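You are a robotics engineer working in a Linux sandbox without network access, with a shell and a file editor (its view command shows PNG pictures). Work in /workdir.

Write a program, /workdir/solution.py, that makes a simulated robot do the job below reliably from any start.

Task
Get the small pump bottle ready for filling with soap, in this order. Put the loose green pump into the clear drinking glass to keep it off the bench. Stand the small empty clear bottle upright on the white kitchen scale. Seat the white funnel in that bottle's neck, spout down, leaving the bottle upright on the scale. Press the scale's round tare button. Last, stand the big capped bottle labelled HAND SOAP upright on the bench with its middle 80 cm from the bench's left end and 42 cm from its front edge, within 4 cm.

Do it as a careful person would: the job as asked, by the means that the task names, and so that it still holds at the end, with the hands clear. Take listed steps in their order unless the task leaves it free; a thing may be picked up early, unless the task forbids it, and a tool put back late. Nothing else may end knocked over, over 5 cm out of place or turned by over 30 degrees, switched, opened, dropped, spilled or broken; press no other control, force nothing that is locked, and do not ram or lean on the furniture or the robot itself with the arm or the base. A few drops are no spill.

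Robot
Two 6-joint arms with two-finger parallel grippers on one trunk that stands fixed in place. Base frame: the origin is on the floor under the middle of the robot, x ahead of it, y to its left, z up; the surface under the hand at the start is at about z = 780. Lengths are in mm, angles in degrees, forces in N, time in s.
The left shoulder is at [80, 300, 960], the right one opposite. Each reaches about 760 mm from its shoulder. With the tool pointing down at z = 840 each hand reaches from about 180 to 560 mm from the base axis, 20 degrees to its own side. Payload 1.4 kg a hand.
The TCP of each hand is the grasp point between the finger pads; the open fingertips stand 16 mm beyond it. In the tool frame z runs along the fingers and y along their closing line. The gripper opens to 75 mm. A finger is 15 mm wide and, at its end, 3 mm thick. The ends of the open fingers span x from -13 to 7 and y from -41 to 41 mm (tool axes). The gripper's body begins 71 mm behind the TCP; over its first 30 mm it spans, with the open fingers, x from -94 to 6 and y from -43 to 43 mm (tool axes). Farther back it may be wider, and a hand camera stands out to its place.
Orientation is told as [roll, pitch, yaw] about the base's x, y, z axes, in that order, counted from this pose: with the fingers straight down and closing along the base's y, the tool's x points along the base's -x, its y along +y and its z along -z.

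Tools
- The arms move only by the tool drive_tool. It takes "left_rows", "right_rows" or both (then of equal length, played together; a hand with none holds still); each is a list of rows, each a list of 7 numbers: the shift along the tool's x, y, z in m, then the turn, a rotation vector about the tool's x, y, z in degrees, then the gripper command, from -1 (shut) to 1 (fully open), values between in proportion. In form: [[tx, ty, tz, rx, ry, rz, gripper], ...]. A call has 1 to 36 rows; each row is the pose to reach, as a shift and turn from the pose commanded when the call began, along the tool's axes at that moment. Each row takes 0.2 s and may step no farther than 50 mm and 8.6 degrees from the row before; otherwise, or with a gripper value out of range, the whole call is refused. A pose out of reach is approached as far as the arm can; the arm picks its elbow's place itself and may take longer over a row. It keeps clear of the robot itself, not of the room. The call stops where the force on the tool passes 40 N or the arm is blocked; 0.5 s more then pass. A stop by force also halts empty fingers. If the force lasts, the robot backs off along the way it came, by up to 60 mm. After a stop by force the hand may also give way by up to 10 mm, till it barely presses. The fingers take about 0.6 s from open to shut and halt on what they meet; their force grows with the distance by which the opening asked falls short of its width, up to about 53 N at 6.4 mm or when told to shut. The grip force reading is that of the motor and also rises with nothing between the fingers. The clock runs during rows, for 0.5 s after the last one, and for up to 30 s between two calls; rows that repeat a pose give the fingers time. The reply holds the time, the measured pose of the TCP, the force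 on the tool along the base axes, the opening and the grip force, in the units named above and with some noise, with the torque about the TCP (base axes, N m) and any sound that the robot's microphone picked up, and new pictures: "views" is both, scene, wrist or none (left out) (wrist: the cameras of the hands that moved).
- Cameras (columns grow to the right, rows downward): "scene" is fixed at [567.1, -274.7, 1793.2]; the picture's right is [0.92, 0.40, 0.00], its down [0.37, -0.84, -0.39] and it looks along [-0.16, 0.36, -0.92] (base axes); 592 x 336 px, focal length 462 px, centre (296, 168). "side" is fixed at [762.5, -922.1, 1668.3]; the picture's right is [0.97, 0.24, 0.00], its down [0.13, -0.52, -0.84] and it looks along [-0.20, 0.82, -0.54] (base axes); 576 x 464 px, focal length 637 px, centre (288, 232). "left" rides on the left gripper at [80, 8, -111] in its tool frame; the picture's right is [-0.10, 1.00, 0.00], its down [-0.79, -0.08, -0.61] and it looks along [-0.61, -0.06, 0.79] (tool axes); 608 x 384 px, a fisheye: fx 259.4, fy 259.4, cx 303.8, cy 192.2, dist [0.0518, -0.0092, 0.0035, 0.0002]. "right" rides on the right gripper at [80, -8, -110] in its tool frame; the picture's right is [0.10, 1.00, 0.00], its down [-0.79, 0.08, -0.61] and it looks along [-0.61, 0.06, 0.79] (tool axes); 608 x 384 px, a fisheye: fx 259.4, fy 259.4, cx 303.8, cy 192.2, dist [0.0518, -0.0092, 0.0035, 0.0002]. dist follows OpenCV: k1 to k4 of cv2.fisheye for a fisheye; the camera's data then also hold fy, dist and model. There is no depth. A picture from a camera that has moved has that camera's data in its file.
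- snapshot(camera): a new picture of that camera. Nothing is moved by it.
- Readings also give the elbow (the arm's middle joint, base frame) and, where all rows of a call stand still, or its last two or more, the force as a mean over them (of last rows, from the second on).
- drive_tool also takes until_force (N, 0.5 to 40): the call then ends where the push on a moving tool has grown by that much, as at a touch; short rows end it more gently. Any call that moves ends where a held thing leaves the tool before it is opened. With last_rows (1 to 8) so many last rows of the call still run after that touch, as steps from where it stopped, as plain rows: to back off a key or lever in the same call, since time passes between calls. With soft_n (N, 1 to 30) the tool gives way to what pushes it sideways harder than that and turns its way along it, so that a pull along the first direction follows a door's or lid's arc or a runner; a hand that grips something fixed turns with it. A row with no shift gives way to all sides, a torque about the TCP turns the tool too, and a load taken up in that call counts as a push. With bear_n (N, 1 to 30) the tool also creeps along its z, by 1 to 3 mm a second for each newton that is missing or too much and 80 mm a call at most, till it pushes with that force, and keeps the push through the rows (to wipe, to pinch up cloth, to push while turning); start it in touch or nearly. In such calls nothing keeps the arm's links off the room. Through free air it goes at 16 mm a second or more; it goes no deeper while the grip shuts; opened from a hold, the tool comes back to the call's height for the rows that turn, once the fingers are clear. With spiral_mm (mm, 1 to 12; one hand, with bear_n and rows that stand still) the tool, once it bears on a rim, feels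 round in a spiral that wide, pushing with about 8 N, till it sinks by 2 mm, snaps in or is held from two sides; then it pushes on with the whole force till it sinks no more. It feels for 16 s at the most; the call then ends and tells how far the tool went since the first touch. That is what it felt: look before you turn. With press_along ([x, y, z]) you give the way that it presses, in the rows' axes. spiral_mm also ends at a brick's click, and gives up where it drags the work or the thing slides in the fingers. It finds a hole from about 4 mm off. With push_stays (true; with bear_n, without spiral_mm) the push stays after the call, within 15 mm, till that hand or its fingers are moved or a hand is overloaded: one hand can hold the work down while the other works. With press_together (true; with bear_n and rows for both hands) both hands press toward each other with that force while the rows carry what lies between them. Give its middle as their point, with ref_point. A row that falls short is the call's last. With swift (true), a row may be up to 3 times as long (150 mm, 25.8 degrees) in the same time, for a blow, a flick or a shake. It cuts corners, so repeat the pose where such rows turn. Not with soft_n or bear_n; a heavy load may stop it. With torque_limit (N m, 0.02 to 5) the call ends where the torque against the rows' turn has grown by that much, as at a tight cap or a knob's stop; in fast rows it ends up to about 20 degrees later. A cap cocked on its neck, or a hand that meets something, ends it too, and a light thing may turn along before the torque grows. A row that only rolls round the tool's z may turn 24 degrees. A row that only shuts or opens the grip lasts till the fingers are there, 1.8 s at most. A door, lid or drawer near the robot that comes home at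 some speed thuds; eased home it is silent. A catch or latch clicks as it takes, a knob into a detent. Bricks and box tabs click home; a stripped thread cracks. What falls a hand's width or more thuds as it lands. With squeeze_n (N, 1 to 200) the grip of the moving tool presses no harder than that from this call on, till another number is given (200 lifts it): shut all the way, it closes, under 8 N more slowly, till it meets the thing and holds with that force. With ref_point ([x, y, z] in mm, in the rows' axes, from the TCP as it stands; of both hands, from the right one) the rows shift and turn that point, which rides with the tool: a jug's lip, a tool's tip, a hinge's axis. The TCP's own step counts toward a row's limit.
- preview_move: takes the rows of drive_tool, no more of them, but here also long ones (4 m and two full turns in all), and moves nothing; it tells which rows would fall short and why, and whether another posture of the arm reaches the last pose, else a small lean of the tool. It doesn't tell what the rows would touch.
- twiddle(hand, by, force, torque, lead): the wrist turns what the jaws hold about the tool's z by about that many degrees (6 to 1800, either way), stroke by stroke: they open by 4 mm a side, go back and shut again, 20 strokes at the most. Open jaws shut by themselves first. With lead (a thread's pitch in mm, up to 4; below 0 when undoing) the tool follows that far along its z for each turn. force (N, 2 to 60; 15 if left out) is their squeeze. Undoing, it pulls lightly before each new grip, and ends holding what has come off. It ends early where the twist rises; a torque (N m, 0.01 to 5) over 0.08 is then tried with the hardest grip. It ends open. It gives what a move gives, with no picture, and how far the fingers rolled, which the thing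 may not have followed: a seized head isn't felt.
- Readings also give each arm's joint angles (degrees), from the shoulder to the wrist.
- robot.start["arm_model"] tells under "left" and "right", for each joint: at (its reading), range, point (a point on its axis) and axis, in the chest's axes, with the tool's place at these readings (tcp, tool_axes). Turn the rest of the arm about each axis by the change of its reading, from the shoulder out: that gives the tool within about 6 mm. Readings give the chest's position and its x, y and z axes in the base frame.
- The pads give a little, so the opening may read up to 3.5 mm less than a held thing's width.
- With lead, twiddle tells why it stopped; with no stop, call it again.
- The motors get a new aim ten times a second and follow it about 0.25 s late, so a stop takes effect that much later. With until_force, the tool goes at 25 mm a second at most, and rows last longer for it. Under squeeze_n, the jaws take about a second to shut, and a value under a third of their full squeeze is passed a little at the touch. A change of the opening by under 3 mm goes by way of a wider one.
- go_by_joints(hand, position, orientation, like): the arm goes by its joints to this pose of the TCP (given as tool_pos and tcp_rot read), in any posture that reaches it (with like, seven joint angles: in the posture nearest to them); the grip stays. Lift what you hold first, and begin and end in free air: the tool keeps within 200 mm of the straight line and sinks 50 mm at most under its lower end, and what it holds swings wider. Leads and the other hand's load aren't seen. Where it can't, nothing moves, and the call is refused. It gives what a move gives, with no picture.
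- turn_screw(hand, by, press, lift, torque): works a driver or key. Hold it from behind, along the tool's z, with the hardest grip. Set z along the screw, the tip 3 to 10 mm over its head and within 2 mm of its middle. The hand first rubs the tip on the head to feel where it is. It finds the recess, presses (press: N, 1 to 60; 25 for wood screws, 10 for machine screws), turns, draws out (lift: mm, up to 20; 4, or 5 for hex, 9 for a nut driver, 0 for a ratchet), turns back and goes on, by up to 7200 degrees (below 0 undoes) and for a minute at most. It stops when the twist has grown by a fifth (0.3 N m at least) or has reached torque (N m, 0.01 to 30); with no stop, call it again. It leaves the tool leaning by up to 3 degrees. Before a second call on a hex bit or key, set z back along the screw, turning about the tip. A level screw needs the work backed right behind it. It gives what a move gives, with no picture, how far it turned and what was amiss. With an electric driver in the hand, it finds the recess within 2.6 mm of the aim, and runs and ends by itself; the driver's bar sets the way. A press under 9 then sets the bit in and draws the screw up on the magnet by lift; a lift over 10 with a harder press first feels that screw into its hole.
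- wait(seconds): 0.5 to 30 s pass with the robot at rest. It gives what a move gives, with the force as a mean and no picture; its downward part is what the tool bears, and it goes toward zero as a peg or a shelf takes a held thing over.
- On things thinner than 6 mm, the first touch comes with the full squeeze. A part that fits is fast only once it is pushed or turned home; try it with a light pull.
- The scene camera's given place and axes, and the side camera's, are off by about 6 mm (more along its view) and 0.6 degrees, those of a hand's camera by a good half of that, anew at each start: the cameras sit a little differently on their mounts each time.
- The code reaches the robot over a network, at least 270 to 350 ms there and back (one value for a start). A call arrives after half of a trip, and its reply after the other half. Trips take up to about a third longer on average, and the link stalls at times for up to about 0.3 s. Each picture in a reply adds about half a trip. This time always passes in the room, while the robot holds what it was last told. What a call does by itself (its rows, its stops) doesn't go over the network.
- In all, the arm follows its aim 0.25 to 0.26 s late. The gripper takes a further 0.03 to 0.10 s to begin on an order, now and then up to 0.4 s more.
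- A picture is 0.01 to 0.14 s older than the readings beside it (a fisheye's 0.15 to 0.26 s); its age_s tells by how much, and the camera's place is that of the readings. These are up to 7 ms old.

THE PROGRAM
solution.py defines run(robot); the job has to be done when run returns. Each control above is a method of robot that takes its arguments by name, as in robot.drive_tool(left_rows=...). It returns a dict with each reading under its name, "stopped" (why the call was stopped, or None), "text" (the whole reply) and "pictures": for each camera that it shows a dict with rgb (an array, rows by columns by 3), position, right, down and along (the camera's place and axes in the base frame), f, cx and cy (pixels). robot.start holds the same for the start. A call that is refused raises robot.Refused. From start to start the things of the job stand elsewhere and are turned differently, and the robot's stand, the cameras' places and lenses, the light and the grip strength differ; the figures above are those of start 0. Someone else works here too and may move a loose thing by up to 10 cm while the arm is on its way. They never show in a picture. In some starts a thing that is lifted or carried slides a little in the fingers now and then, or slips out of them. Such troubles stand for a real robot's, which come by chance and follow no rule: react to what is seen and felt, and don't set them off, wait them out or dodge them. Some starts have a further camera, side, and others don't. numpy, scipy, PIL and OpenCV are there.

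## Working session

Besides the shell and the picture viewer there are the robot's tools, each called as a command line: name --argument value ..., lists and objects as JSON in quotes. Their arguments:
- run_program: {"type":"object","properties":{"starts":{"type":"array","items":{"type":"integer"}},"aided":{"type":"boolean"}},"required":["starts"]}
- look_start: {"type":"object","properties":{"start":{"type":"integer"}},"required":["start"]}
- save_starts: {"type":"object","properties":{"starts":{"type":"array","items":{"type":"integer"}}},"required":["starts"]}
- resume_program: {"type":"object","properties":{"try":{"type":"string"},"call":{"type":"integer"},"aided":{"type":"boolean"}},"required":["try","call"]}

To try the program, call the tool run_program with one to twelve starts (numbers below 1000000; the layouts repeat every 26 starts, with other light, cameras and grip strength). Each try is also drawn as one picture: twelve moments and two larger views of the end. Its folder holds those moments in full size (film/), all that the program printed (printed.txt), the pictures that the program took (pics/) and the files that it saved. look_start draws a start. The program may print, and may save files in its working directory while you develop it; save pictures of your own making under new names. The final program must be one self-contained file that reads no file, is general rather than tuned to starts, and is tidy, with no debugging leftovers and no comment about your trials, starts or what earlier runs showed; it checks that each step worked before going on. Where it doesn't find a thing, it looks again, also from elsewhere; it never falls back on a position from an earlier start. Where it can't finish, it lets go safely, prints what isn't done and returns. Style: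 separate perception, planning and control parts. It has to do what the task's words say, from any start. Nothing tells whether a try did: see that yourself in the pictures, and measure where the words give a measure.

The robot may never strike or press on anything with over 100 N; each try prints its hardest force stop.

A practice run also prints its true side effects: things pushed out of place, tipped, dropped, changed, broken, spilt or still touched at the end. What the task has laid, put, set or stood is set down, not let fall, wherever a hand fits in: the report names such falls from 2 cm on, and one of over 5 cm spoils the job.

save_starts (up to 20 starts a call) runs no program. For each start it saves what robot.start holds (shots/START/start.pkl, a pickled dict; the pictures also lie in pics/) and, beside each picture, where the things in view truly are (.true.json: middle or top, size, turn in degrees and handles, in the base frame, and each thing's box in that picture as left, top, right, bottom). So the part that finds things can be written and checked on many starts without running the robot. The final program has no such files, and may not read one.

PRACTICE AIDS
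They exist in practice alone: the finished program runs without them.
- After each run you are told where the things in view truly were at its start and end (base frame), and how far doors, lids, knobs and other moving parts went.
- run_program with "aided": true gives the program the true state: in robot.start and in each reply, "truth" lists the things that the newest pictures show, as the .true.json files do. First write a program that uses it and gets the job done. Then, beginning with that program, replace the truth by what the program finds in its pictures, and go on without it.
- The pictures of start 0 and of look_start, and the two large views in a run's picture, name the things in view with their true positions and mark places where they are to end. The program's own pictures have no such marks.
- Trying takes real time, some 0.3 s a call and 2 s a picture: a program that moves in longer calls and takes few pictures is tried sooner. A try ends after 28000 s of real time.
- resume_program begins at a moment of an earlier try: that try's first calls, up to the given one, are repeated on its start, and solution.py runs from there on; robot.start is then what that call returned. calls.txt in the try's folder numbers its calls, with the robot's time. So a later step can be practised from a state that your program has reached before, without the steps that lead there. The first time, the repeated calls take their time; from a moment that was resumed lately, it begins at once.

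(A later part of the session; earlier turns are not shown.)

```bash
cd /workdir/dev; export OMP_NUM_THREADS=1; cat t48.py; python t48.py 029 2>&1 | tail -20; ./trs 029_start61 60 94 | cut -c1-140
```

```text
import glob,re,numpy as np
for f in sorted(glob.glob('/workdir/runs/0*/trace.txt')):
    L=open(f).read().split('\n');held=None;seen=set();step=''
    for i,l in enumerate(L):
        if 'PICK' in l or 'TARE' in l: step=' '.join(l.split()[1:])
        if 'PUT_DOWN' in l: seen.add(l.split()[2][:4])
        m=re.search(r'true (.*) (\[.*\]) -> (\[.*\])',l)
        if m:
            key={'green pump':'pump','clear bottle':'bott','small funnel':'funn','soap refill bottle':'soap'}.get(m[1],m[1])
            a,b=np.array(eval(m[2])),np.array(eval(m[3]))
            if key not in seen and np.linalg.norm(b-a)>25:
                seen.add(key);t=[x for x in L[i:i+60] if 'try funnel' in x and float(x.split()[3])>.7]
                print(f.split('/')[-2],l.split()[0],step,'|',key,a,b-a,'dir %.0f'%np.degrees(np.arctan2(*(b-a)[1::-1])),t[0].split(']')[1] if t else '')
022_start23 1  | bott [551. 330. 862.] [  46. -151.  -18.] dir -73 
022_start23 1  | funn [ 704. -111.  799.] [-57.  70.  17.] dir 129 
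023_start23 1  | pump [319. 149. 844.] [151. -84. -50.] dir -29 
023_start23 1  | bott [551. 330. 862.] [  46. -151.  -18.] dir -73 
023_start23 1  | funn [ 704. -111.  799.] [-57.  70.  17.] dir 129 
024_start23 1  | pump [319. 149. 844.] [151. -84. -50.] dir -29 
024_start23 1  | bott [551. 330. 862.] [  46. -151.  -18.] dir -73 
024_start23 1  | funn [ 704. -111.  799.] [-57.  70.  17.] dir 129 
025_start41 79 PICK funnel | funn [662.  16. 816.] [ 71. -48. -15.] dir -34 
025_start43 68 PICK funnel | funn [ 602. -294.  816.] [-95.   1. -17.] dir 179  66 4
025_start47 36 PICK pump | tumbler [293. 143. 826.] [  6. 113.  -9.] dir 87 
026_start41 1  | pump [343.  77. 844.] [ 77. -62. -50.] dir -39 
026_start41 1  | bott [499. 284. 862.] [  52. -179.  -18.] dir -74 
026_start41 1  | funn [734. -33. 799.] [-72.  49.  17.] dir 146 
027_start48 70 PICK funnel | funn [ 623. -211.  816.] [-59. -47. -17.] dir -141  65 46
027_start55 72 PICK funnel | funn [ 581. -218.  816.] [ 26. -87. -17.] dir -73  68 95
027_start56 73 PICK funnel | funn [ 571. -225.  816.] [-118.   38.  -16.] dir 162  65 -25
028_start55 1  | pump [347.  79. 844.] [ 123. -164.  -50.] dir -53 
028_start55 1  | bott [548. 179. 862.] [  35. -162.  -18.] dir -78 
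028_start55 1  | funn [548. 179. 930.] [  33. -397. -114.] dir -85 
 60 look left [0.4 0.1 1.1] sca0.82 soa0.45 fun0.69 bot0.58 grip [ 35.1 1.9 68.8 -173.4 -11.7 44.5]
 60 LET_GO left
 61 true clear bottle [498, 81, 863] -> [493, 83, 862]
 61 grip (75,) w 75.1 0.1
 62 look left [1.1 0.4 0.1] sca0.83 soa0.47 bot0.63
 63 move left t 154.5 [459.2 104.9 932.3] err [ 0.2 0.4 -0.3] F [ 4.4 -1.8 0.3] w 75.1
 64 look left [ 0. -0.6 -0.3] sca0.89 soa0.55 pum0.64 fun0.71 gla0.77 bot0.49
 65 move left t 161.0 [ 82.2 513.8 1041.5] err [-0.3 -0.8 1. ] F [0.3 2.4 2.2] w 75.1
 66 look scene 0 fro0.91 sca0.85 soa0.62 pum0.69 fun0.87 gla0.94 bot0.21 end0.96
 66 LOSE bottle
 66 look scene 0 fro0.91 sca0.85 soa0.62 pum0.71 fun0.87 gla0.95 end0.95
 66 LOCATE bottle
 66 find bottle scene 0.42[493. 87.] 0.20[473. 79.] 0.19[509. 97.] 0.16[486. 61.]
 66 find bottle scene 0.22[461. 36.] 0.20[532. 122.] 0.20[594. 114.] 0.19[491. 87.]
 67 move left t 168.4 [ 449.5 107.9 1015.2] err [-0.3 -0.6 1.1] F [-4.7 3.1 -2.8] w 75.1
 68 CHOOSE bottle
 68 look left [1.5 0.5 0.9] sca0.88 soa0.67 pum0.59 gla0.79
 68 look left [-0. 0. 0.1] bot0.62
 68 look scene 0 fro0.91 sca0.85 soa0.62 pum0.71 fun0.87 gla0.95 end0.96 bot0.58
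 68 BRING funnel
 68 plan grasp funnel None
 68 PICK funnel
 68 APPROACH funnel
 69 move left t 204.2 [ 83.2 515.4 1041.2] err [-0.1 -0.2 1.1] F [0.5 0.7 2.8] w 75.1
 70 move right t 209.3 [ 584.5 -269.4 949. ] err [-0.3 0.1 1. ] F [-3.4 -0.3 0. ] w 74.8
 71 look right [-0.2 0. -1.4] sca0.95 soa0.51 fun0.75
 72 move right t 212.5 [ 610.2 -268.2 911.4] err [-0.9 0.6 0.1] F [-6.9 0.1 -0.2] w 74.8
 73 look right [-0. 0.3 -0.5] sca0.96 soa0.57 fun0.74
 74 move right t 215.7 [ 633.5 -268. 878.8] err [-0.6 -0.2 0.2] F [-7.2 0.5 -0.3] w 74.8
 75 look right [-0.2 1.5 -0.5] soa0.59 fun0.78
 76 move right t 218.7 [ 654. -266.8 851. ] err [0.4 0.4 1. ] F [-4.8 0.2 0.5] w 74.8
 77 look right [-0.1 0.6 -0.2] soa0.63 fun0.85
 78 grip (0, 12) w 62.6 12.4
 79 look right [-0.1 0.1 -0.1] soa0.64 fun0.84 grip [ 35.1 -0.1 56.9 4.5 -145.1 -1.2]
 79 PUT_DOWN funnel right
 80 true small funnel [656, -269, 817] -> [656, -269, 841]
 80 move right t 224.7 [ 654. -266.4 871.9] err [ 0.2 -0. 0.7] F [ 6.2 1.9 -1.6] w 62.6
 81 look right [-0.2 0.2 -0.6] soa0.63 fun0.88 grip [ 35.6 -0.6 56.5 4.6 -145.3 -1.6]
 82 true small funnel [656, -269, 841] -> [458, -156, 858]
 83 true small funnel [458, -156, 858] -> [454, -154, 821]
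 83 move right t 235.8 [ 447.1 -178. 834.3] err [ 0.1 -0.2 0.2] F [-0.8 -0.2 1.6] w 62.6
 84 look right [0.5 0.9 1. ] fro0.72 soa0.60 pum0.60 fun0.86 gla0.57 grip [ 36.6 1.1 56.6 3.6 -145. -0.1]
 85 true small funnel [454, -154, 821] -> [450, -154, 799]
 85 move right t 239.7 [ 444.7 -178.1 812.6] err [-0.7 -0.6 2.2] F [-0.7 0.9 3.6] w 62.6
 86 look right [0.1 0.1 0.2] fro0.68 soa0.65 pum0.83 fun0.89 gla0.86 grip [ 37.4 1.4 56.6 2.2 -144.3 0.1]
 86 LET_GO right
 87 true small funnel [450, -154, 799] -> [453, -155, 799]
 87 grip (75,) w 75.1 0.0
 88 look right [-0.1 -0. 0. ] fro0.70 soa0.67 pum0.88 fun0.88 gla0.90
 89 move right t 246.1 [ 440.3 -217.9 875.9] err [ 0.6 -0.2 -0.2] F [ 3.4 0. -1.9] w 75.1
 90 look right [ 0. 0.2 -0.3] fro0.69 soa0.62 pum0.75 fun0.80 gla0.60
 91 move right t 251.4 [ 72. -528.1 1052.3] err [-1. 0.8 0.1] F [ 2. -1.1 2.1] w 75.1
 92 look scene 0 fro0.91 sca0.85 soa0.64 pum0.69 fun0.69 gla0.93 end0.96 bot0.60
 92 look scene 0 fro0.91 sca0.85 soa0.64 pum0.70 fun0.70 gla0.93 end0.96 bot0.61
 92 BRING funnel
 92 plan grasp funnel ('right', 1, 'tilt', 20)
 92 PICK funnel
 92 APPROACH funnel
 93 move right t 256.9 [ 438.3 -218.9 926.3] err [-0.6 -0.2 0.4] F [-4.1 -0.6 -1.2] w 75.1
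 94 look right [-0.1 -1.1 0.5] fro0.68 soa0.53 pum0.73 fun0.82 gla0.74
```

run_program --starts '[69,70,71,72,73,74,75,76,77,78,79,80]' --aided true

```text
start 69: the program ran to its end; ended at 445 s after 179 calls; force stops 0; side effects: none; picture: runs/030_start69/film.png
truly, at the start (base frame, mm): green pump middle [470.0, -135.0, 794.0], turned 0.0 degrees; tumbler middle [483.0, -14.0, 826.0], turned 93.0 degrees; clear bottle middle [593.0, -17.0, 844.0], turned 95.0 degrees; kitchen scale pan top [548.0, 130.0, 798.0], turned -90.0 degrees; small funnel middle [602.0, -294.0, 816.0], turned 165.0 degrees; kitchen scale tare button middle [444.0, 75.0, 799.0], slid to -0.0 (shut 0.0, open 2.0); soap refill bottle middle [762.0, -22.0, 868.0], turned 143.0 degrees; bench top [780.0, -150.0, 780.0], turned -90.0 degrees; green pump head middle [465.0, -220.0, 792.0], slid to -0.0 (shut 0.0, open 11.0); kitchen scale middle [530.0, 130.0, 789.0], turned -90.0 degrees; mug middle [620.0, -490.0, 827.0], turned -115.0 degrees; face cloth middle [701.0, 449.0, 783.0], its own corners [[538.0, 599.0, 783.0], [551.0, 297.0, 783.0], [855.0, 305.0, 783.0], [841.0, 607.0, 783.0]], 100% lying open; mug middle [600.0, -640.0, 827.0], turned -75.0 degrees
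truly, at the end (base frame, mm): green pump middle [489.0, -9.0, 844.0], turned 107.0 degrees; tumbler middle [483.0, -14.0, 826.0], turned 93.0 degrees; clear bottle middle [537.0, 134.0, 862.0], turned 130.0 degrees; kitchen scale pan top [548.0, 130.0, 798.0], turned -90.0 degrees; small funnel middle [537.0, 134.0, 930.0], turned -12.0 degrees; kitchen scale tare button middle [444.0, 75.0, 799.0], slid to -0.0 (shut 0.0, open 2.0); soap refill bottle middle [693.0, -148.0, 868.0], turned 136.0 degrees; bench top [780.0, -150.0, 780.0], turned -90.0 degrees
truly, parts that move: kitchen scale tare button slides from 0 (shut) to 2 (open) mm: -0 at the start, -0 to 2 on the way, -0 at the end; green pump head slides from 0 (shut) to 11 (open) mm: -0 at the start, -0 to -0 on the way, -0 at the end
Trouble: the funnel is not where it was
180 calls; cpu 78; ['80']

start 70: the program ran to its end; ended at 328 s after 139 calls; force stops 0; side effects: none; picture: runs/030_start70/film.png
truly, at the start (base frame, mm): green pump middle [420.0, -185.0, 794.0], turned 0.0 degrees; tumbler middle [300.0, -113.0, 826.0], turned 75.0 degrees; clear bottle middle [544.0, -66.0, 844.0], turned -174.0 degrees; kitchen scale pan top [498.0, 80.0, 798.0], turned -90.0 degrees; small funnel middle [581.0, -211.0, 816.0], turned 133.0 degrees; kitchen scale tare button middle [394.0, 25.0, 799.0], slid to -0.0 (shut 0.0, open 2.0); soap refill bottle middle [698.0, -61.0, 868.0], turned -76.0 degrees; bench top [730.0, -200.0, 780.0], turned -90.0 degrees; green pump head middle [415.0, -270.0, 792.0], slid to -0.0 (shut 0.0, open 11.0); kitchen scale middle [480.0, 80.0, 789.0], turned -90.0 degrees; face cloth middle [651.0, 399.0, 783.0], its own corners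 [[488.0, 549.0, 783.0], [501.0, 247.0, 783.0], [805.0, 255.0, 783.0], [791.0, 557.0, 783.0]], 100% lying open; mug middle [570.0, -540.0, 827.0], turned -115.0 degrees; refill bottle cap middle [698.0, -61.0, 950.0], turned -76.0 degrees; mug middle [550.0, -690.0, 827.0], turned -75.0 degrees
truly, at the end (base frame, mm): green pump middle [301.0, -105.0, 844.0], turned 98.0 degrees; tumbler middle [300.0, -113.0, 826.0], turned 75.0 degrees; clear bottle middle [499.0, 79.0, 862.0], turned -163.0 degrees; kitchen scale pan top [498.0, 80.0, 798.0], turned -90.0 degrees; small funnel middle [499.0, 79.0, 930.0], turned 165.0 degrees; kitchen scale tare button middle [394.0, 25.0, 799.0], slid to -0.0 (shut 0.0, open 2.0); soap refill bottle middle [643.0, -198.0, 868.0], turned -87.0 degrees; bench top [730.0, -200.0, 780.0], turned -90.0 degrees
truly, parts that move: kitchen scale tare button slides from 0 (shut) to 2 (open) mm: -0 at the start, -0 to 2 on the way, -0 at the end; green pump head slides from 0 (shut) to 11 (open) mm: -0 at the start, -0 to -0 on the way, -0 at the end
140 calls; cpu 45; []

start 71: the program ran to its end; ended at 329 s after 135 calls; force stops 0; side effects: none; picture: runs/030_start71/film.png
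truly, at the start (base frame, mm): green pump middle [470.0, -85.0, 794.0], turned 0.0 degrees; tumbler middle [465.0, 38.0, 826.0], turned 98.0 degrees; clear bottle middle [600.0, 3.0, 844.0], turned 78.0 degrees; kitchen scale pan top [548.0, 180.0, 798.0], turned -90.0 degrees; small funnel middle [558.0, -233.0, 816.0], turned 13.0 degrees; kitchen scale tare button middle [444.0, 125.0, 799.0], slid to -0.0 (shut 0.0, open 2.0); soap refill bottle middle [740.0, 10.0, 868.0], turned -69.0 degrees; bench top [780.0, -100.0, 780.0], turned -90.0 degrees; green pump head middle [465.0, -170.0, 792.0], slid to -0.0 (shut 0.0, open 11.0); kitchen scale middle [530.0, 180.0, 789.0], turned -90.0 degrees; mug middle [620.0, -440.0, 827.0], turned -115.0 degrees; mug middle [600.0, -590.0, 827.0], turned -75.0 degrees; face cloth middle [701.0, 499.0, 783.0], its own corners [[538.0, 649.0, 783.0], [551.0, 347.0, 783.0], [855.0, 355.0, 783.0], [841.0, 657.0, 783.0]], 100% lying open
truly, at the end (base frame, mm): green pump middle [472.0, 40.0, 844.0], turned 78.0 degrees; tumbler middle [465.0, 38.0, 826.0], turned 98.0 degrees; clear bottle middle [553.0, 180.0, 862.0], turned 123.0 degrees; kitchen scale pan top [548.0, 180.0, 798.0], turned -90.0 degrees; small funnel middle [553.0, 180.0, 930.0], turned 46.0 degrees; kitchen scale tare button middle [444.0, 125.0, 799.0], slid to -0.0 (shut 0.0, open 2.0); soap refill bottle middle [694.0, -98.0, 868.0], turned -76.0 degrees; bench top [780.0, -100.0, 780.0], turned -90.0 degrees
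truly, parts that move: kitchen scale tare button slides from 0 (shut) to 2 (open) mm: -0 at the start, -0 to 2 on the way, -0 at the end; green pump head slides from 0 (shut) to 11 (open) mm: -0 at the start, -0 to -0 on the way, -0 at the end
136 calls; cpu 49; []

start 72: the program ran to its end; ended at 328 s after 135 calls; force stops 0; side effects: none; picture: runs/030_start72/film.png
truly, at the start (base frame, mm): green pump middle [520.0, -185.0, 794.0], turned 0.0 degrees; tumbler middle [411.0, -175.0, 826.0], turned -1.0 degrees; clear bottle middle [637.0, -79.0, 844.0], turned -76.0 degrees; kitchen scale pan top [598.0, 80.0, 798.0], turned -90.0 degrees; small funnel middle [614.0, -197.0, 816.0], turned 120.0 degrees; kitchen scale tare button middle [494.0, 25.0, 799.0], slid to -0.0 (shut 0.0, open 2.0); soap refill bottle middle [794.0, -78.0, 868.0], turned 62.0 degrees; bench top [830.0, -200.0, 780.0], turned -90.0 degrees; green pump head middle [515.0, -270.0, 792.0], slid to -0.0 (shut 0.0, open 11.0); kitchen scale middle [580.0, 80.0, 789.0], turned -90.0 degrees; mug middle [670.0, -540.0, 827.0], turned -115.0 degrees; face cloth middle [751.0, 399.0, 783.0], its own corners [[588.0, 549.0, 783.0], [601.0, 247.0, 783.0], [905.0, 255.0, 783.0], [891.0, 557.0, 783.0]], 100% lying open
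truly, at the end (base frame, mm): green pump middle [417.0, -173.0, 844.0], turned 28.0 degrees; tumbler middle [411.0, -175.0, 826.0], turned -1.0 degrees; clear bottle middle [602.0, 82.0, 862.0], turned -32.0 degrees; kitchen scale pan top [598.0, 80.0, 798.0], turned -90.0 degrees; small funnel middle [602.0, 82.0, 930.0], turned 114.0 degrees; kitchen scale tare button middle [494.0, 25.0, 799.0], slid to -0.0 (shut 0.0, open 2.0); soap refill bottle middle [741.0, -192.0, 868.0], turned 55.0 degrees; bench top [830.0, -200.0, 780.0], turned -90.0 degrees
truly, parts that move: kitchen scale tare button slides from 0 (shut) to 2 (open) mm: -0 at the start, -0 to 2 on the way, -0 at the end; green pump head slides from 0 (shut) to 11 (open) mm: -0 at the start, -0 to -0 on the way, -0 at the end
136 calls; cpu 42; []

start 73: the program ran to its end; ended at 304 s after 136 calls; force stops 0; side effects: none; picture: runs/030_start73/film.png
truly, at the start (base frame, mm): green pump middle [463.0, 201.0, 794.0], turned 45.0 degrees; tumbler middle [293.0, 143.0, 826.0], turned 146.0 degrees; clear bottle middle [485.0, 385.0, 844.0], turned 37.0 degrees; kitchen scale pan top [331.0, 444.0, 798.0], turned -45.0 degrees; small funnel middle [564.0, 308.0, 816.0], turned 96.0 degrees; kitchen scale tare button middle [296.0, 332.0, 799.0], slid to -0.0 (shut 0.0, open 2.0); soap refill bottle middle [598.0, 482.0, 868.0], turned 91.0 degrees; bench top [693.0, 410.0, 780.0], turned -45.0 degrees; kitchen scale middle [318.0, 431.0, 789.0], turned -45.0 degrees; green pump head middle [520.0, 138.0, 792.0], slid to -0.0 (shut 0.0, open 11.0); refill bottle cap middle [598.0, 482.0, 950.0], turned 91.0 degrees
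truly, at the end (base frame, mm): green pump middle [291.0, 135.0, 844.0], turned -49.0 degrees; tumbler middle [293.0, 143.0, 826.0], turned 146.0 degrees; clear bottle middle [323.0, 440.0, 862.0], turned 47.0 degrees; kitchen scale pan top [331.0, 444.0, 798.0], turned -45.0 degrees; small funnel middle [323.0, 440.0, 930.0], turned 122.0 degrees; kitchen scale tare button middle [296.0, 332.0, 799.0], slid to -0.0 (shut 0.0, open 2.0); soap refill bottle middle [620.0, 351.0, 868.0], turned 79.0 degrees; bench top [693.0, 410.0, 780.0], turned -45.0 degrees; kitchen scale middle [318.0, 431.0, 789.0], turned -45.0 degrees; face cloth middle [213.0, 778.0, 783.0], its own corners [[-8.0, 768.0, 783.0], [215.0, 564.0, 783.0], [424.0, 785.0, 783.0], [201.0, 989.0, 783.0]], 100% lying open
truly, parts that move: kitchen scale tare button slides from 0 (shut) to 2 (open) mm: -0 at the start, -0 to 2 on the way, -0 at the end; green pump head slides from 0 (shut) to 11 (open) mm: -0 at the start, -0 to -0 on the way, -0 at the end
137 calls; cpu 38; []

start 74: the program ran to its end; ended at 417 s after 165 calls; force stops 0; side effects: none; picture: runs/030_start74/film.png
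truly, at the start (base frame, mm): green pump middle [420.0, -85.0, 794.0], turned 0.0 degrees; tumbler middle [423.0, 36.0, 826.0], turned 174.0 degrees; clear bottle middle [539.0, 15.0, 844.0], turned -175.0 degrees; kitchen scale pan top [498.0, 180.0, 798.0], turned -90.0 degrees; small funnel middle [623.0, -211.0, 816.0], turned -107.0 degrees; kitchen scale tare button middle [394.0, 125.0, 799.0], slid to -0.0 (shut 0.0, open 2.0); soap refill bottle middle [690.0, 33.0, 868.0], turned -153.0 degrees; bench top [730.0, -100.0, 780.0], turned -90.0 degrees; green pump head middle [415.0, -170.0, 792.0], slid to -0.0 (shut 0.0, open 11.0); kitchen scale middle [480.0, 180.0, 789.0], turned -90.0 degrees; mug middle [570.0, -440.0, 827.0], turned -115.0 degrees; mug middle [550.0, -590.0, 827.0], turned -75.0 degrees; face cloth middle [651.0, 499.0, 783.0], its own corners [[488.0, 649.0, 783.0], [501.0, 347.0, 783.0], [805.0, 355.0, 783.0], [791.0, 657.0, 783.0]], 100% lying open; refill bottle cap middle [690.0, 33.0, 950.0], turned -153.0 degrees; teaspoon middle [760.0, -430.0, 787.0], turned -6.0 degrees
truly, at the end (base frame, mm): green pump middle [429.0, 40.0, 844.0], turned 77.0 degrees; tumbler middle [423.0, 36.0, 826.0], turned 174.0 degrees; clear bottle middle [492.0, 181.0, 862.0], turned -175.0 degrees; kitchen scale pan top [498.0, 180.0, 798.0], turned -90.0 degrees; small funnel middle [492.0, 181.0, 930.0], turned -72.0 degrees; kitchen scale tare button middle [394.0, 125.0, 799.0], slid to -0.0 (shut 0.0, open 2.0); soap refill bottle middle [643.0, -100.0, 868.0], turned -162.0 degrees; bench top [730.0, -100.0, 780.0], turned -90.0 degrees
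truly, parts that move: kitchen scale tare button slides from 0 (shut) to 2 (open) mm: -0 at the start, -0 to 2 on the way, -0 at the end; green pump head slides from 0 (shut) to 11 (open) mm: -0 at the start, -0 to -0 on the way, -0 at the end
166 calls; cpu 69; []

start 75: the program ran to its end; ended at 299 s after 127 calls; force stops 0; side effects: none; picture: runs/030_start75/film.png
truly, at the start (base frame, mm): green pump middle [470.0, 65.0, 794.0], turned 0.0 degrees; tumbler middle [321.0, 157.0, 826.0], turned 142.0 degrees; clear bottle middle [597.0, 179.0, 844.0], turned -117.0 degrees; kitchen scale pan top [548.0, 330.0, 798.0], turned -90.0 degrees; small funnel middle [647.0, -41.0, 816.0], turned -50.0 degrees; kitchen scale tare button middle [444.0, 275.0, 799.0], slid to -0.0 (shut 0.0, open 2.0); soap refill bottle middle [765.0, 186.0, 868.0], turned -6.0 degrees; bench top [780.0, 50.0, 780.0], turned -90.0 degrees; kitchen scale middle [530.0, 330.0, 789.0], turned -90.0 degrees; mug middle [620.0, -290.0, 827.0], turned -115.0 degrees; mug middle [600.0, -440.0, 827.0], turned -75.0 degrees; green pump head middle [465.0, -20.0, 792.0], slid to -0.0 (shut 0.0, open 11.0); refill bottle cap middle [765.0, 186.0, 950.0], turned -6.0 degrees; night light middle [612.0, -616.0, 800.0], turned 110.0 degrees; kettle switch middle [753.0, -537.0, 818.0], turned to 0.0 degrees (shut 0.0, open 14.0); teaspoon middle [810.0, -280.0, 787.0], turned -6.0 degrees
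truly, at the end (base frame, mm): green pump middle [322.0, 150.0, 844.0], turned -58.0 degrees; tumbler middle [321.0, 157.0, 826.0], turned 142.0 degrees; clear bottle middle [551.0, 331.0, 862.0], turned -101.0 degrees; kitchen scale pan top [548.0, 330.0, 798.0], turned -90.0 degrees; small funnel middle [551.0, 331.0, 930.0], turned -16.0 degrees; kitchen scale tare button middle [444.0, 275.0, 799.0], slid to -0.0 (shut 0.0, open 2.0); soap refill bottle middle [693.0, 51.0, 868.0], turned -19.0 degrees; bench top [780.0, 50.0, 780.0], turned -90.0 degrees
truly, parts that move: kitchen scale tare button slides from 0 (shut) to 2 (open) mm: -0 at the start, -0 to 2 on the way, -0 at the end; green pump head slides from 0 (shut) to 11 (open) mm: -0 at the start, -0 to -0 on the way, -0 at the end; kettle switch turns from 0 (shut) to 14 (open) degrees: 0 at the start, 0 to 0 on the way, 0 at the end
128 calls; cpu 34; []

start 76: the program ran to its end; ended at 304 s after 136 calls; force stops 0; side effects: none; picture: runs/030_start76/film.png
truly, at the start (base frame, mm): green pump middle [470.0, -135.0, 794.0], turned 0.0 degrees; tumbler middle [390.0, -79.0, 826.0], turned -111.0 degrees; clear bottle middle [610.0, -40.0, 844.0], turned -45.0 degrees; kitchen scale pan top [548.0, 130.0, 798.0], turned -90.0 degrees; small funnel middle [614.0, -225.0, 816.0], turned 30.0 degrees; kitchen scale tare button middle [444.0, 75.0, 799.0], slid to -0.0 (shut 0.0, open 2.0); soap refill bottle middle [750.0, -49.0, 868.0], turned 70.0 degrees; bench top [780.0, -150.0, 780.0], turned -90.0 degrees; green pump head middle [465.0, -220.0, 792.0], slid to -0.0 (shut 0.0, open 11.0); kitchen scale middle [530.0, 130.0, 789.0], turned -90.0 degrees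; mug middle [620.0, -490.0, 827.0], turned -115.0 degrees; face cloth middle [701.0, 449.0, 783.0], its own corners [[538.0, 599.0, 783.0], [551.0, 297.0, 783.0], [855.0, 305.0, 783.0], [841.0, 607.0, 783.0]], 100% lying open; mug middle [600.0, -640.0, 827.0], turned -75.0 degrees; refill bottle cap middle [750.0, -49.0, 950.0], turned 70.0 degrees
truly, at the end (base frame, mm): green pump middle [395.0, -74.0, 844.0], turned 36.0 degrees; tumbler middle [390.0, -79.0, 826.0], turned -111.0 degrees; clear bottle middle [549.0, 130.0, 862.0], turned -32.0 degrees; kitchen scale pan top [548.0, 130.0, 798.0], turned -90.0 degrees; small funnel middle [549.0, 130.0, 930.0], turned 64.0 degrees; kitchen scale tare button middle [444.0, 75.0, 799.0], slid to -0.0 (shut 0.0, open 2.0); soap refill bottle middle [691.0, -148.0, 868.0], turned 65.0 degrees; bench top [780.0, -150.0, 780.0], turned -90.0 degrees
truly, parts that move: kitchen scale tare button slides from 0 (shut) to 2 (open) mm: -0 at the start, -0 to 2 on the way, -0 at the end; green pump head slides from 0 (shut) to 11 (open) mm: -0 at the start, -0 to -0 on the way, -0 at the end
137 calls; cpu 41; []

start 77: the program ran to its end; ended at 187 s after 69 calls; force stops 0; side effects: none; picture: runs/030_start77/film.png
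truly, at the start (base frame, mm): green pump middle [428.0, 307.0, 794.0], turned 45.0 degrees; tumbler middle [331.0, 253.0, 826.0], turned -58.0 degrees; clear bottle middle [456.0, 465.0, 844.0], turned 64.0 degrees; kitchen scale pan top [296.0, 550.0, 798.0], turned -45.0 degrees; small funnel middle [635.0, 287.0, 816.0], turned 95.0 degrees; kitchen scale tare button middle [261.0, 438.0, 799.0], slid to -0.0 (shut 0.0, open 2.0); soap refill bottle middle [568.0, 573.0, 868.0], turned 111.0 degrees; bench top [658.0, 516.0, 780.0], turned -45.0 degrees; green pump head middle [485.0, 244.0, 792.0], slid to -0.0 (shut 0.0, open 11.0); kitchen scale middle [283.0, 537.0, 789.0], turned -45.0 degrees; refill bottle cap middle [568.0, 573.0, 950.0], turned 111.0 degrees; mug middle [785.0, 163.0, 827.0], turned -70.0 degrees
truly, at the end (base frame, mm): green pump middle [337.0, 256.0, 844.0], turned 58.0 degrees; tumbler middle [331.0, 253.0, 826.0], turned -58.0 degrees; clear bottle middle [456.0, 465.0, 844.0], turned 64.0 degrees; kitchen scale pan top [296.0, 550.0, 798.0], turned -45.0 degrees; small funnel middle [635.0, 287.0, 816.0], turned 95.0 degrees; kitchen scale tare button middle [261.0, 438.0, 799.0], slid to -0.0 (shut 0.0, open 2.0); soap refill bottle middle [568.0, 573.0, 868.0], turned 111.0 degrees; bench top [658.0, 516.0, 780.0], turned -45.0 degrees; kitchen scale middle [283.0, 537.0, 789.0], turned -45.0 degrees; green pump head middle [385.0, 285.0, 908.0], slid to -0.0 (shut 0.0, open 11.0)
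truly, parts that move: kitchen scale tare button slides from 0 (shut) to 2 (open) mm: -0 at the start, -0 to -0 on the way, -0 at the end; green pump head slides from 0 (shut) to 11 (open) mm: -0 at the start, -0 to -0 on the way, -0 at the end
Trouble: the bottle may have moved
Trouble: no hand can take the bottle where it is
Trouble: no hand can take the bottle where it is
Trouble: no hand can take the bottle where it is
Trouble: no hand can take the bottle where it is
Trouble: no hand can take the bottle where it is
Trouble: no hand can take the bottle where it is
Trouble: no hand can take the bottle where it is
Trouble: no hand can take the bottle where it is
Trouble: no hand can take the bottle where it is
Not done: stand the clear bottle on the scale
Not done: seat the funnel in the bottle
Not done: press the tare button
Not done: stand the soap bottle at its place
70 calls; cpu 35; ['26', '60', '61', '62', '63', '64', '65', '66', '67']

start 78: the program ran to its end; ended at 292 s after 128 calls; force stops 0; side effects: none; picture: runs/030_start78/film.png
truly, at the start (base frame, mm): green pump middle [420.0, 15.0, 794.0], turned 0.0 degrees; tumbler middle [283.0, 107.0, 826.0], turned -18.0 degrees; clear bottle middle [546.0, 134.0, 844.0], turned 62.0 degrees; kitchen scale pan top [498.0, 280.0, 798.0], turned -90.0 degrees; small funnel middle [607.0, -4.0, 816.0], turned -61.0 degrees; kitchen scale tare button middle [394.0, 225.0, 799.0], slid to -0.0 (shut 0.0, open 2.0); soap refill bottle middle [701.0, 139.0, 868.0], turned -89.0 degrees; bench top [730.0, 0.0, 780.0], turned -90.0 degrees; kitchen scale middle [480.0, 280.0, 789.0], turned -90.0 degrees; mug middle [570.0, -340.0, 827.0], turned -115.0 degrees; mug middle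 [550.0, -490.0, 827.0], turned -75.0 degrees; green pump head middle [415.0, -70.0, 792.0], slid to -0.0 (shut 0.0, open 11.0); refill bottle cap middle [701.0, 139.0, 950.0], turned -89.0 degrees; teaspoon middle [760.0, -330.0, 787.0], turned -6.0 degrees; face cloth middle [651.0, 599.0, 783.0], its own corners [[488.0, 749.0, 783.0], [501.0, 447.0, 783.0], [805.0, 455.0, 783.0], [791.0, 757.0, 783.0]], 100% lying open; night light middle [562.0, -666.0, 800.0], turned 110.0 degrees
truly, at the end (base frame, mm): green pump middle [284.0, 100.0, 844.0], turned -79.0 degrees; tumbler middle [283.0, 107.0, 826.0], turned -18.0 degrees; clear bottle middle [505.0, 281.0, 862.0], turned 79.0 degrees; kitchen scale pan top [498.0, 280.0, 798.0], turned -90.0 degrees; small funnel middle [505.0, 281.0, 930.0], turned -33.0 degrees; kitchen scale tare button middle [394.0, 225.0, 799.0], slid to -0.0 (shut 0.0, open 2.0); soap refill bottle middle [643.0, -4.0, 868.0], turned -103.0 degrees; bench top [730.0, 0.0, 780.0], turned -90.0 degrees
truly, parts that move: kitchen scale tare button slides from 0 (shut) to 2 (open) mm: -0 at the start, -0 to 2 on the way, -0 at the end; green pump head slides from 0 (shut) to 11 (open) mm: -0 at the start, -0 to -0 on the way, -0 at the end; kettle switch turns from 0 (shut) to 14 (open) degrees: 0 at the start, 0 to 0 on the way, 0 at the end
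129 calls; cpu 34; []

start 79: the program ran to its end; ended at 1851 s after 845 calls; force stops 0; side effects: none; picture: runs/030_start79/film.png
truly, at the start (base frame, mm): green pump middle [520.0, -185.0, 794.0], turned 0.0 degrees; tumbler middle [398.0, -40.0, 826.0], turned 173.0 degrees; clear bottle middle [659.0, -69.0, 844.0], turned 59.0 degrees; kitchen scale pan top [598.0, 80.0, 798.0], turned -90.0 degrees; small funnel middle [756.0, -225.0, 816.0], turned -72.0 degrees; kitchen scale tare button middle [494.0, 25.0, 799.0], slid to -0.0 (shut 0.0, open 2.0); soap refill bottle middle [791.0, -68.0, 868.0], turned 119.0 degrees; bench top [830.0, -200.0, 780.0], turned -90.0 degrees; green pump head middle [515.0, -270.0, 792.0], slid to -0.0 (shut 0.0, open 11.0); kitchen scale middle [580.0, 80.0, 789.0], turned -90.0 degrees; mug middle [670.0, -540.0, 827.0], turned -115.0 degrees; face cloth middle [751.0, 399.0, 783.0], its own corners [[588.0, 549.0, 783.0], [601.0, 247.0, 783.0], [905.0, 255.0, 783.0], [891.0, 557.0, 783.0]], 100% lying open
truly, at the end (base frame, mm): green pump middle [404.0, -37.0, 844.0], turned 36.0 degrees; tumbler middle [398.0, -40.0, 826.0], turned 173.0 degrees; clear bottle middle [595.0, 82.0, 862.0], turned 110.0 degrees; kitchen scale pan top [598.0, 80.0, 798.0], turned -90.0 degrees; small funnel middle [595.0, 82.0, 930.0], turned -60.0 degrees; kitchen scale tare button middle [494.0, 25.0, 799.0], slid to -0.0 (shut 0.0, open 2.0); soap refill bottle middle [744.0, -186.0, 868.0], turned 112.0 degrees; bench top [830.0, -200.0, 780.0], turned -90.0 degrees
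truly, parts that move: kitchen scale tare button slides from 0 (shut) to 2 (open) mm: -0 at the start, -0 to 2 on the way, -0 at the end; green pump head slides from 0 (shut) to 11 (open) mm: -0 at the start, -0 to -0 on the way, -0 at the end
Trouble: no hand can take the funnel where it is
Trouble: the funnel could not be brought to its place
Trouble: the funnel could not be brought to its place
Trouble: the funnel could not be brought to its place
Trouble: the funnel could not be brought to its place
Trouble: the funnel could not be brought to its place
Trouble: the bottle is not where it was
846 calls; cpu 381; ['78', '184', '321', '448', '565', '686', '725']

start 80: the program ran to its end; ended at 316 s after 134 calls; force stops 0; side effects: none; picture: runs/030_start80/film.png
truly, at the start (base frame, mm): green pump middle [420.0, 15.0, 794.0], turned 0.0 degrees; tumbler middle [303.0, 159.0, 826.0], turned -103.0 degrees; clear bottle middle [532.0, 119.0, 844.0], turned -146.0 degrees; kitchen scale pan top [498.0, 280.0, 798.0], turned -90.0 degrees; small funnel middle [618.0, -121.0, 816.0], turned -138.0 degrees; kitchen scale tare button middle [394.0, 225.0, 799.0], slid to -0.0 (shut 0.0, open 2.0); soap refill bottle middle [681.0, 105.0, 868.0], turned -118.0 degrees; bench top [730.0, 0.0, 780.0], turned -90.0 degrees; kitchen scale middle [480.0, 280.0, 789.0], turned -90.0 degrees; mug middle [570.0, -340.0, 827.0], turned -115.0 degrees; mug middle [550.0, -490.0, 827.0], turned -75.0 degrees; green pump head middle [415.0, -70.0, 792.0], slid to -0.0 (shut 0.0, open 11.0); refill bottle cap middle [681.0, 105.0, 950.0], turned -118.0 degrees; teaspoon middle [760.0, -330.0, 787.0], turned -6.0 degrees; face cloth middle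 [651.0, 599.0, 783.0], its own corners [[488.0, 749.0, 783.0], [501.0, 447.0, 783.0], [805.0, 455.0, 783.0], [791.0, 757.0, 783.0]], 100% lying open; night light middle [562.0, -666.0, 800.0], turned 110.0 degrees
truly, at the end (base frame, mm): green pump middle [303.0, 152.0, 844.0], turned -35.0 degrees; tumbler middle [303.0, 159.0, 826.0], turned -103.0 degrees; clear bottle middle [502.0, 281.0, 862.0], turned -128.0 degrees; kitchen scale pan top [498.0, 280.0, 798.0], turned -90.0 degrees; small funnel middle [502.0, 281.0, 930.0], turned -103.0 degrees; kitchen scale tare button middle [394.0, 225.0, 799.0], slid to -0.0 (shut 0.0, open 2.0); soap refill bottle middle [643.0, -5.0, 868.0], turned -130.0 degrees; bench top [730.0, 0.0, 780.0], turned -90.0 degrees
truly, parts that move: kitchen scale tare button slides from 0 (shut) to 2 (open) mm: -0 at the start, -0 to 2 on the way, -0 at the end; green pump head slides from 0 (shut) to 11 (open) mm: -0 at the start, -0 to -0 on the way, -0 at the end; kettle switch turns from 0 (shut) to 14 (open) degrees: 0 at the start, 0 to 0 on the way, 0 at the end
135 calls; cpu 42; []
```

```bash
cd /workdir/dev; ./tr 030_start77 0 62 150 | grep -v "move\|REACH\|SEEK_IN" | grep "bot\|TROUBLE\|plan" | head -90
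```

```text
 3 find bottle scene 0.44[447. 483.] 0.36[777. 171.] 0.35[789. 196.] 0.30[477. 456.]
 3 look scene 0 fro0.82 sca0.92 soa0.56 pum0.72 fun0.95 gla0.97 bot0.48
 5 look right [-4.5 4.6 -3.7] fro0.56 sca0.78 soa0.48 pum0.77 fun0.80 gla0.78 bot0.15
 8 look left [-3.6 6.1 1.7] fro0.88 sca0.96 soa0.63 pum0.68 fun0.73 gla0.87 bot0.06
 10 LOCATE bottle
 10 find bottle scene
 10 find bottle scene 0.17[808. 125.] 0.13[384. 545.]
 12 CHOOSE bottle
 14 CHOOSE bottle
 16 CHOOSE bottle
 18 CHOOSE bottle
 20 find bottle side 0.23[845. 91.] 0.20[811. 187.] 0.20[935. -35.] 0.19[897. -7.]
 20 find bottle side 0.41[920. 175.] 0.33[860. 96.] 0.33[907. 156.] 0.30[919. 158.]
 22 CHOOSE bottle
 22 try bottle 0.43 [928. 165. 803.] 90 51
 22 try bottle 0.59 [912. 154. 813.] 80 -129
 22 look left [-0.3 0.2 -0.1] bot0.46
 24 plan grasp pump ('left', 0.6, 'tilt', 0)
 26 look left [-0.4 0.3 -0.7] fro0.86 pum0.79 fun0.80 gla0.69 bot0.09
 29 plan grasp pump ('left', 0.5, 'tilt', 0)
 31 look left [ 0.2 0.4 -0.3] fro0.85 pum0.78 fun0.83 gla0.71 bot0.09
 33 look left [ 0.2 -0.2 0.3] fro0.84 pum0.74 fun0.80 gla0.80 bot0.48
 35 look left [-0.1 0.2 -0.3] fro0.84 pum0.71 fun0.83 gla0.89 bot0.24
 37 look left [ 0.7 -1.2 0.2] fro0.77 pum0.66 fun0.84 gla0.95 bot0.10
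 39 look left [-0.1 0.2 -0. ] fro0.77 pum0.65 fun0.82 gla0.97 bot0.19 grip [ -2.7 0.2 -0.3 49.8 -77. -52.8]
 41 look left [-0.3 0.1 -0.6] fro0.81 pum0.75 fun0.80 gla0.88 bot0.15 grip [ -2.1 0.5 -0.4 49.8 -77.6 -52.3]
 44 look left [ 0.7 -0.1 1.1] sca0.96 soa0.56 pum0.73 fun0.79 bot0.28 grip [ -0.3 0.4 -0.6 49.6 -77.3 -50.6]
 47 look left [-0.1 0.1 -0. ] sca0.96 soa0.57 pum0.71 fun0.81 bot0.25 grip [ -0. 0.3 -1.1 48.9 -77.3 -49.7]
 47 look right [-1.8 0.1 -0.7] fro0.72 sca0.67 soa0.57 fun0.77 gla0.74 end0.97 bot0.25
 50 look left [-0.2 -0.8 0.4] sca0.96 soa0.50 pum0.72 fun0.78 gla0.90 bot0.09 grip [ 0.3 0.3 -1. 48.3 -77.7 -49. ]
 50 look right [ 0. -0. 0.] fro0.71 sca0.74 soa0.58 fun0.72 gla0.82 end0.98 bot0.27
 53 look left [0.2 0.1 0.3] sca0.89 soa0.37 pum0.70 fun0.36 gla0.81 bot0.15 grip [ 0.4 0.4 -1.1 47.3 -78.2 -48.6]
 53 look right [-0. -0. -0.1] fro0.72 sca0.73 soa0.73 fun0.70 gla0.66 end0.98 bot0.28
 55 look left [-1.7 0.8 0.1] sca0.88 soa0.36 pum0.68 fun0.35 gla0.77 bot0.14
 57 look left [ 0.3 -0. 0.2] sca0.84 soa0.53 pum0.72 fun0.72 gla0.77 bot0.15
 60 BRING bottle
 60 plan grasp bottle None
 60 TOW bottle
 60 TROUBLE no hand can take the bottle where it is
 61 BRING bottle
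 61 plan grasp bottle None
 61 TOW bottle
 61 TROUBLE no hand can take the bottle where it is
 62 BRING bottle
 62 plan grasp bottle None
 62 TOW bottle
 62 TROUBLE no hand can take the bottle where it is
```

```bash
cd /workdir/dev; export OMP_NUM_THREADS=1; ./tr 030_start77 0 12 170; python show.py all 030_start77 3 5 8 12 14 22
```

```text
 0 CLEAR_VIEW
 0 look left [ 0. 0. -0.] fin0.91 grip [ 0. -0. 0. -0. -0. 0.]
 0 look right [0. 0. 0.] fin0.81 grip [-0. -0. -0. 0. -0. 0.]
 1 move left t 5.1 [ 79.9 524.8 1050.1] err [ 0.1 -0.9 0.1] F [1.9 1.1 2. ] w 75.0
 2 move right t 10.0 [ 79.5 -525.5 1050.9] err [-0.3 -0. 0.9] F [ 2.5 -1.9 2.9] w 75.0
 2 SURVEY
 3 FIND_FRONT
 3 find front scene 0.47[454. 4.] 0.28[423. 4.] 0.28[147. 4.] 0.21[388. -1.]
 3 look scene 0 fro0.81
 3 find scale scene 0.81[277. 555.] 0.33[301. 579.] 0.32[265. 545.] 0.27[165. 823.]
 3 find soap scene 0.57[563. 586.] 0.22[571. 567.] 0.13[551. 571.] 0.10[488. 260.]
 3 find pump scene 0.77[457. 286.] 0.64[477. 259.] 0.40[449. 279.] 0.36[462. 289.]
 3 find funnel scene 0.82[627. 300.] 0.53[771. 190.] 0.45[659. 274.] 0.37[449. 476.]
 3 find glass scene 0.89[324. 270.] 0.58[771. 199.] 0.37[373. 235.] 0.37[628. 298.]
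 3 find bottle scene 0.44[447. 483.] 0.36[777. 171.] 0.35[789. 196.] 0.30[477. 456.]
 3 look scene 0 fro0.82 sca0.92 soa0.56 pum0.72 fun0.95 gla0.97 bot0.48
 3 ALIGN right
 3 VIEW
 4 move right t 22.2 [281.9 169.1 979.9] err [-0.5 -0.7 1.2] F [-1.3 -4.6 -0.6] w 75.0
 5 look right [-4.5 4.6 -3.7] fro0.56 sca0.78 soa0.48 pum0.77 fun0.80 gla0.78 bot0.15
 5 ALIGN left
 5 VIEW
 6 move right t 30.6 [ 69.7 -526.1 1051. ] err [ 0.2 -0. 0.7] F [ 1.4 -0.7 2.7] w 75.0
 7 move left t 35.0 [329.7 343.6 978. ] err [-0.3 -0.3 0.1] F [-1.2 -0.7 0.4] w 75.0
 8 look left [-3.6 6.1 1.7] fro0.88 sca0.96 soa0.63 pum0.68 fun0.73 gla0.87 bot0.06
 8 FIND_END
 8 VIEW
 9 move left t 40.8 [ -3.7 482.3 1040.4] err [-0.2 -1.2 -0.3] F [0.6 1.3 1.7] w 75.0
 10 look left [ 0.6 3.8 -1.1] sca0.97
 10 find end left 0.62[-275. 735.] 0.28[-306. 762.] 0.21[-250. 697.] 0.20[-329. 791.]
 10 look left [-0. -0. -0.] end0.87
 10 LOCATE bottle
 10 find bottle scene
 10 find bottle scene 0.17[808. 125.] 0.13[384. 545.]
 10 VIEW
 11 move left t 49.8 [633. 207.2 967.4] err [-0.4 -2.6 1.4] F [-9.1 1.5 -3.5] w 75.0
 12 CHOOSE bottle
 12 look left [-2. -2.7 -1.7] fro0.96 fun0.98
 12 VIEW
```

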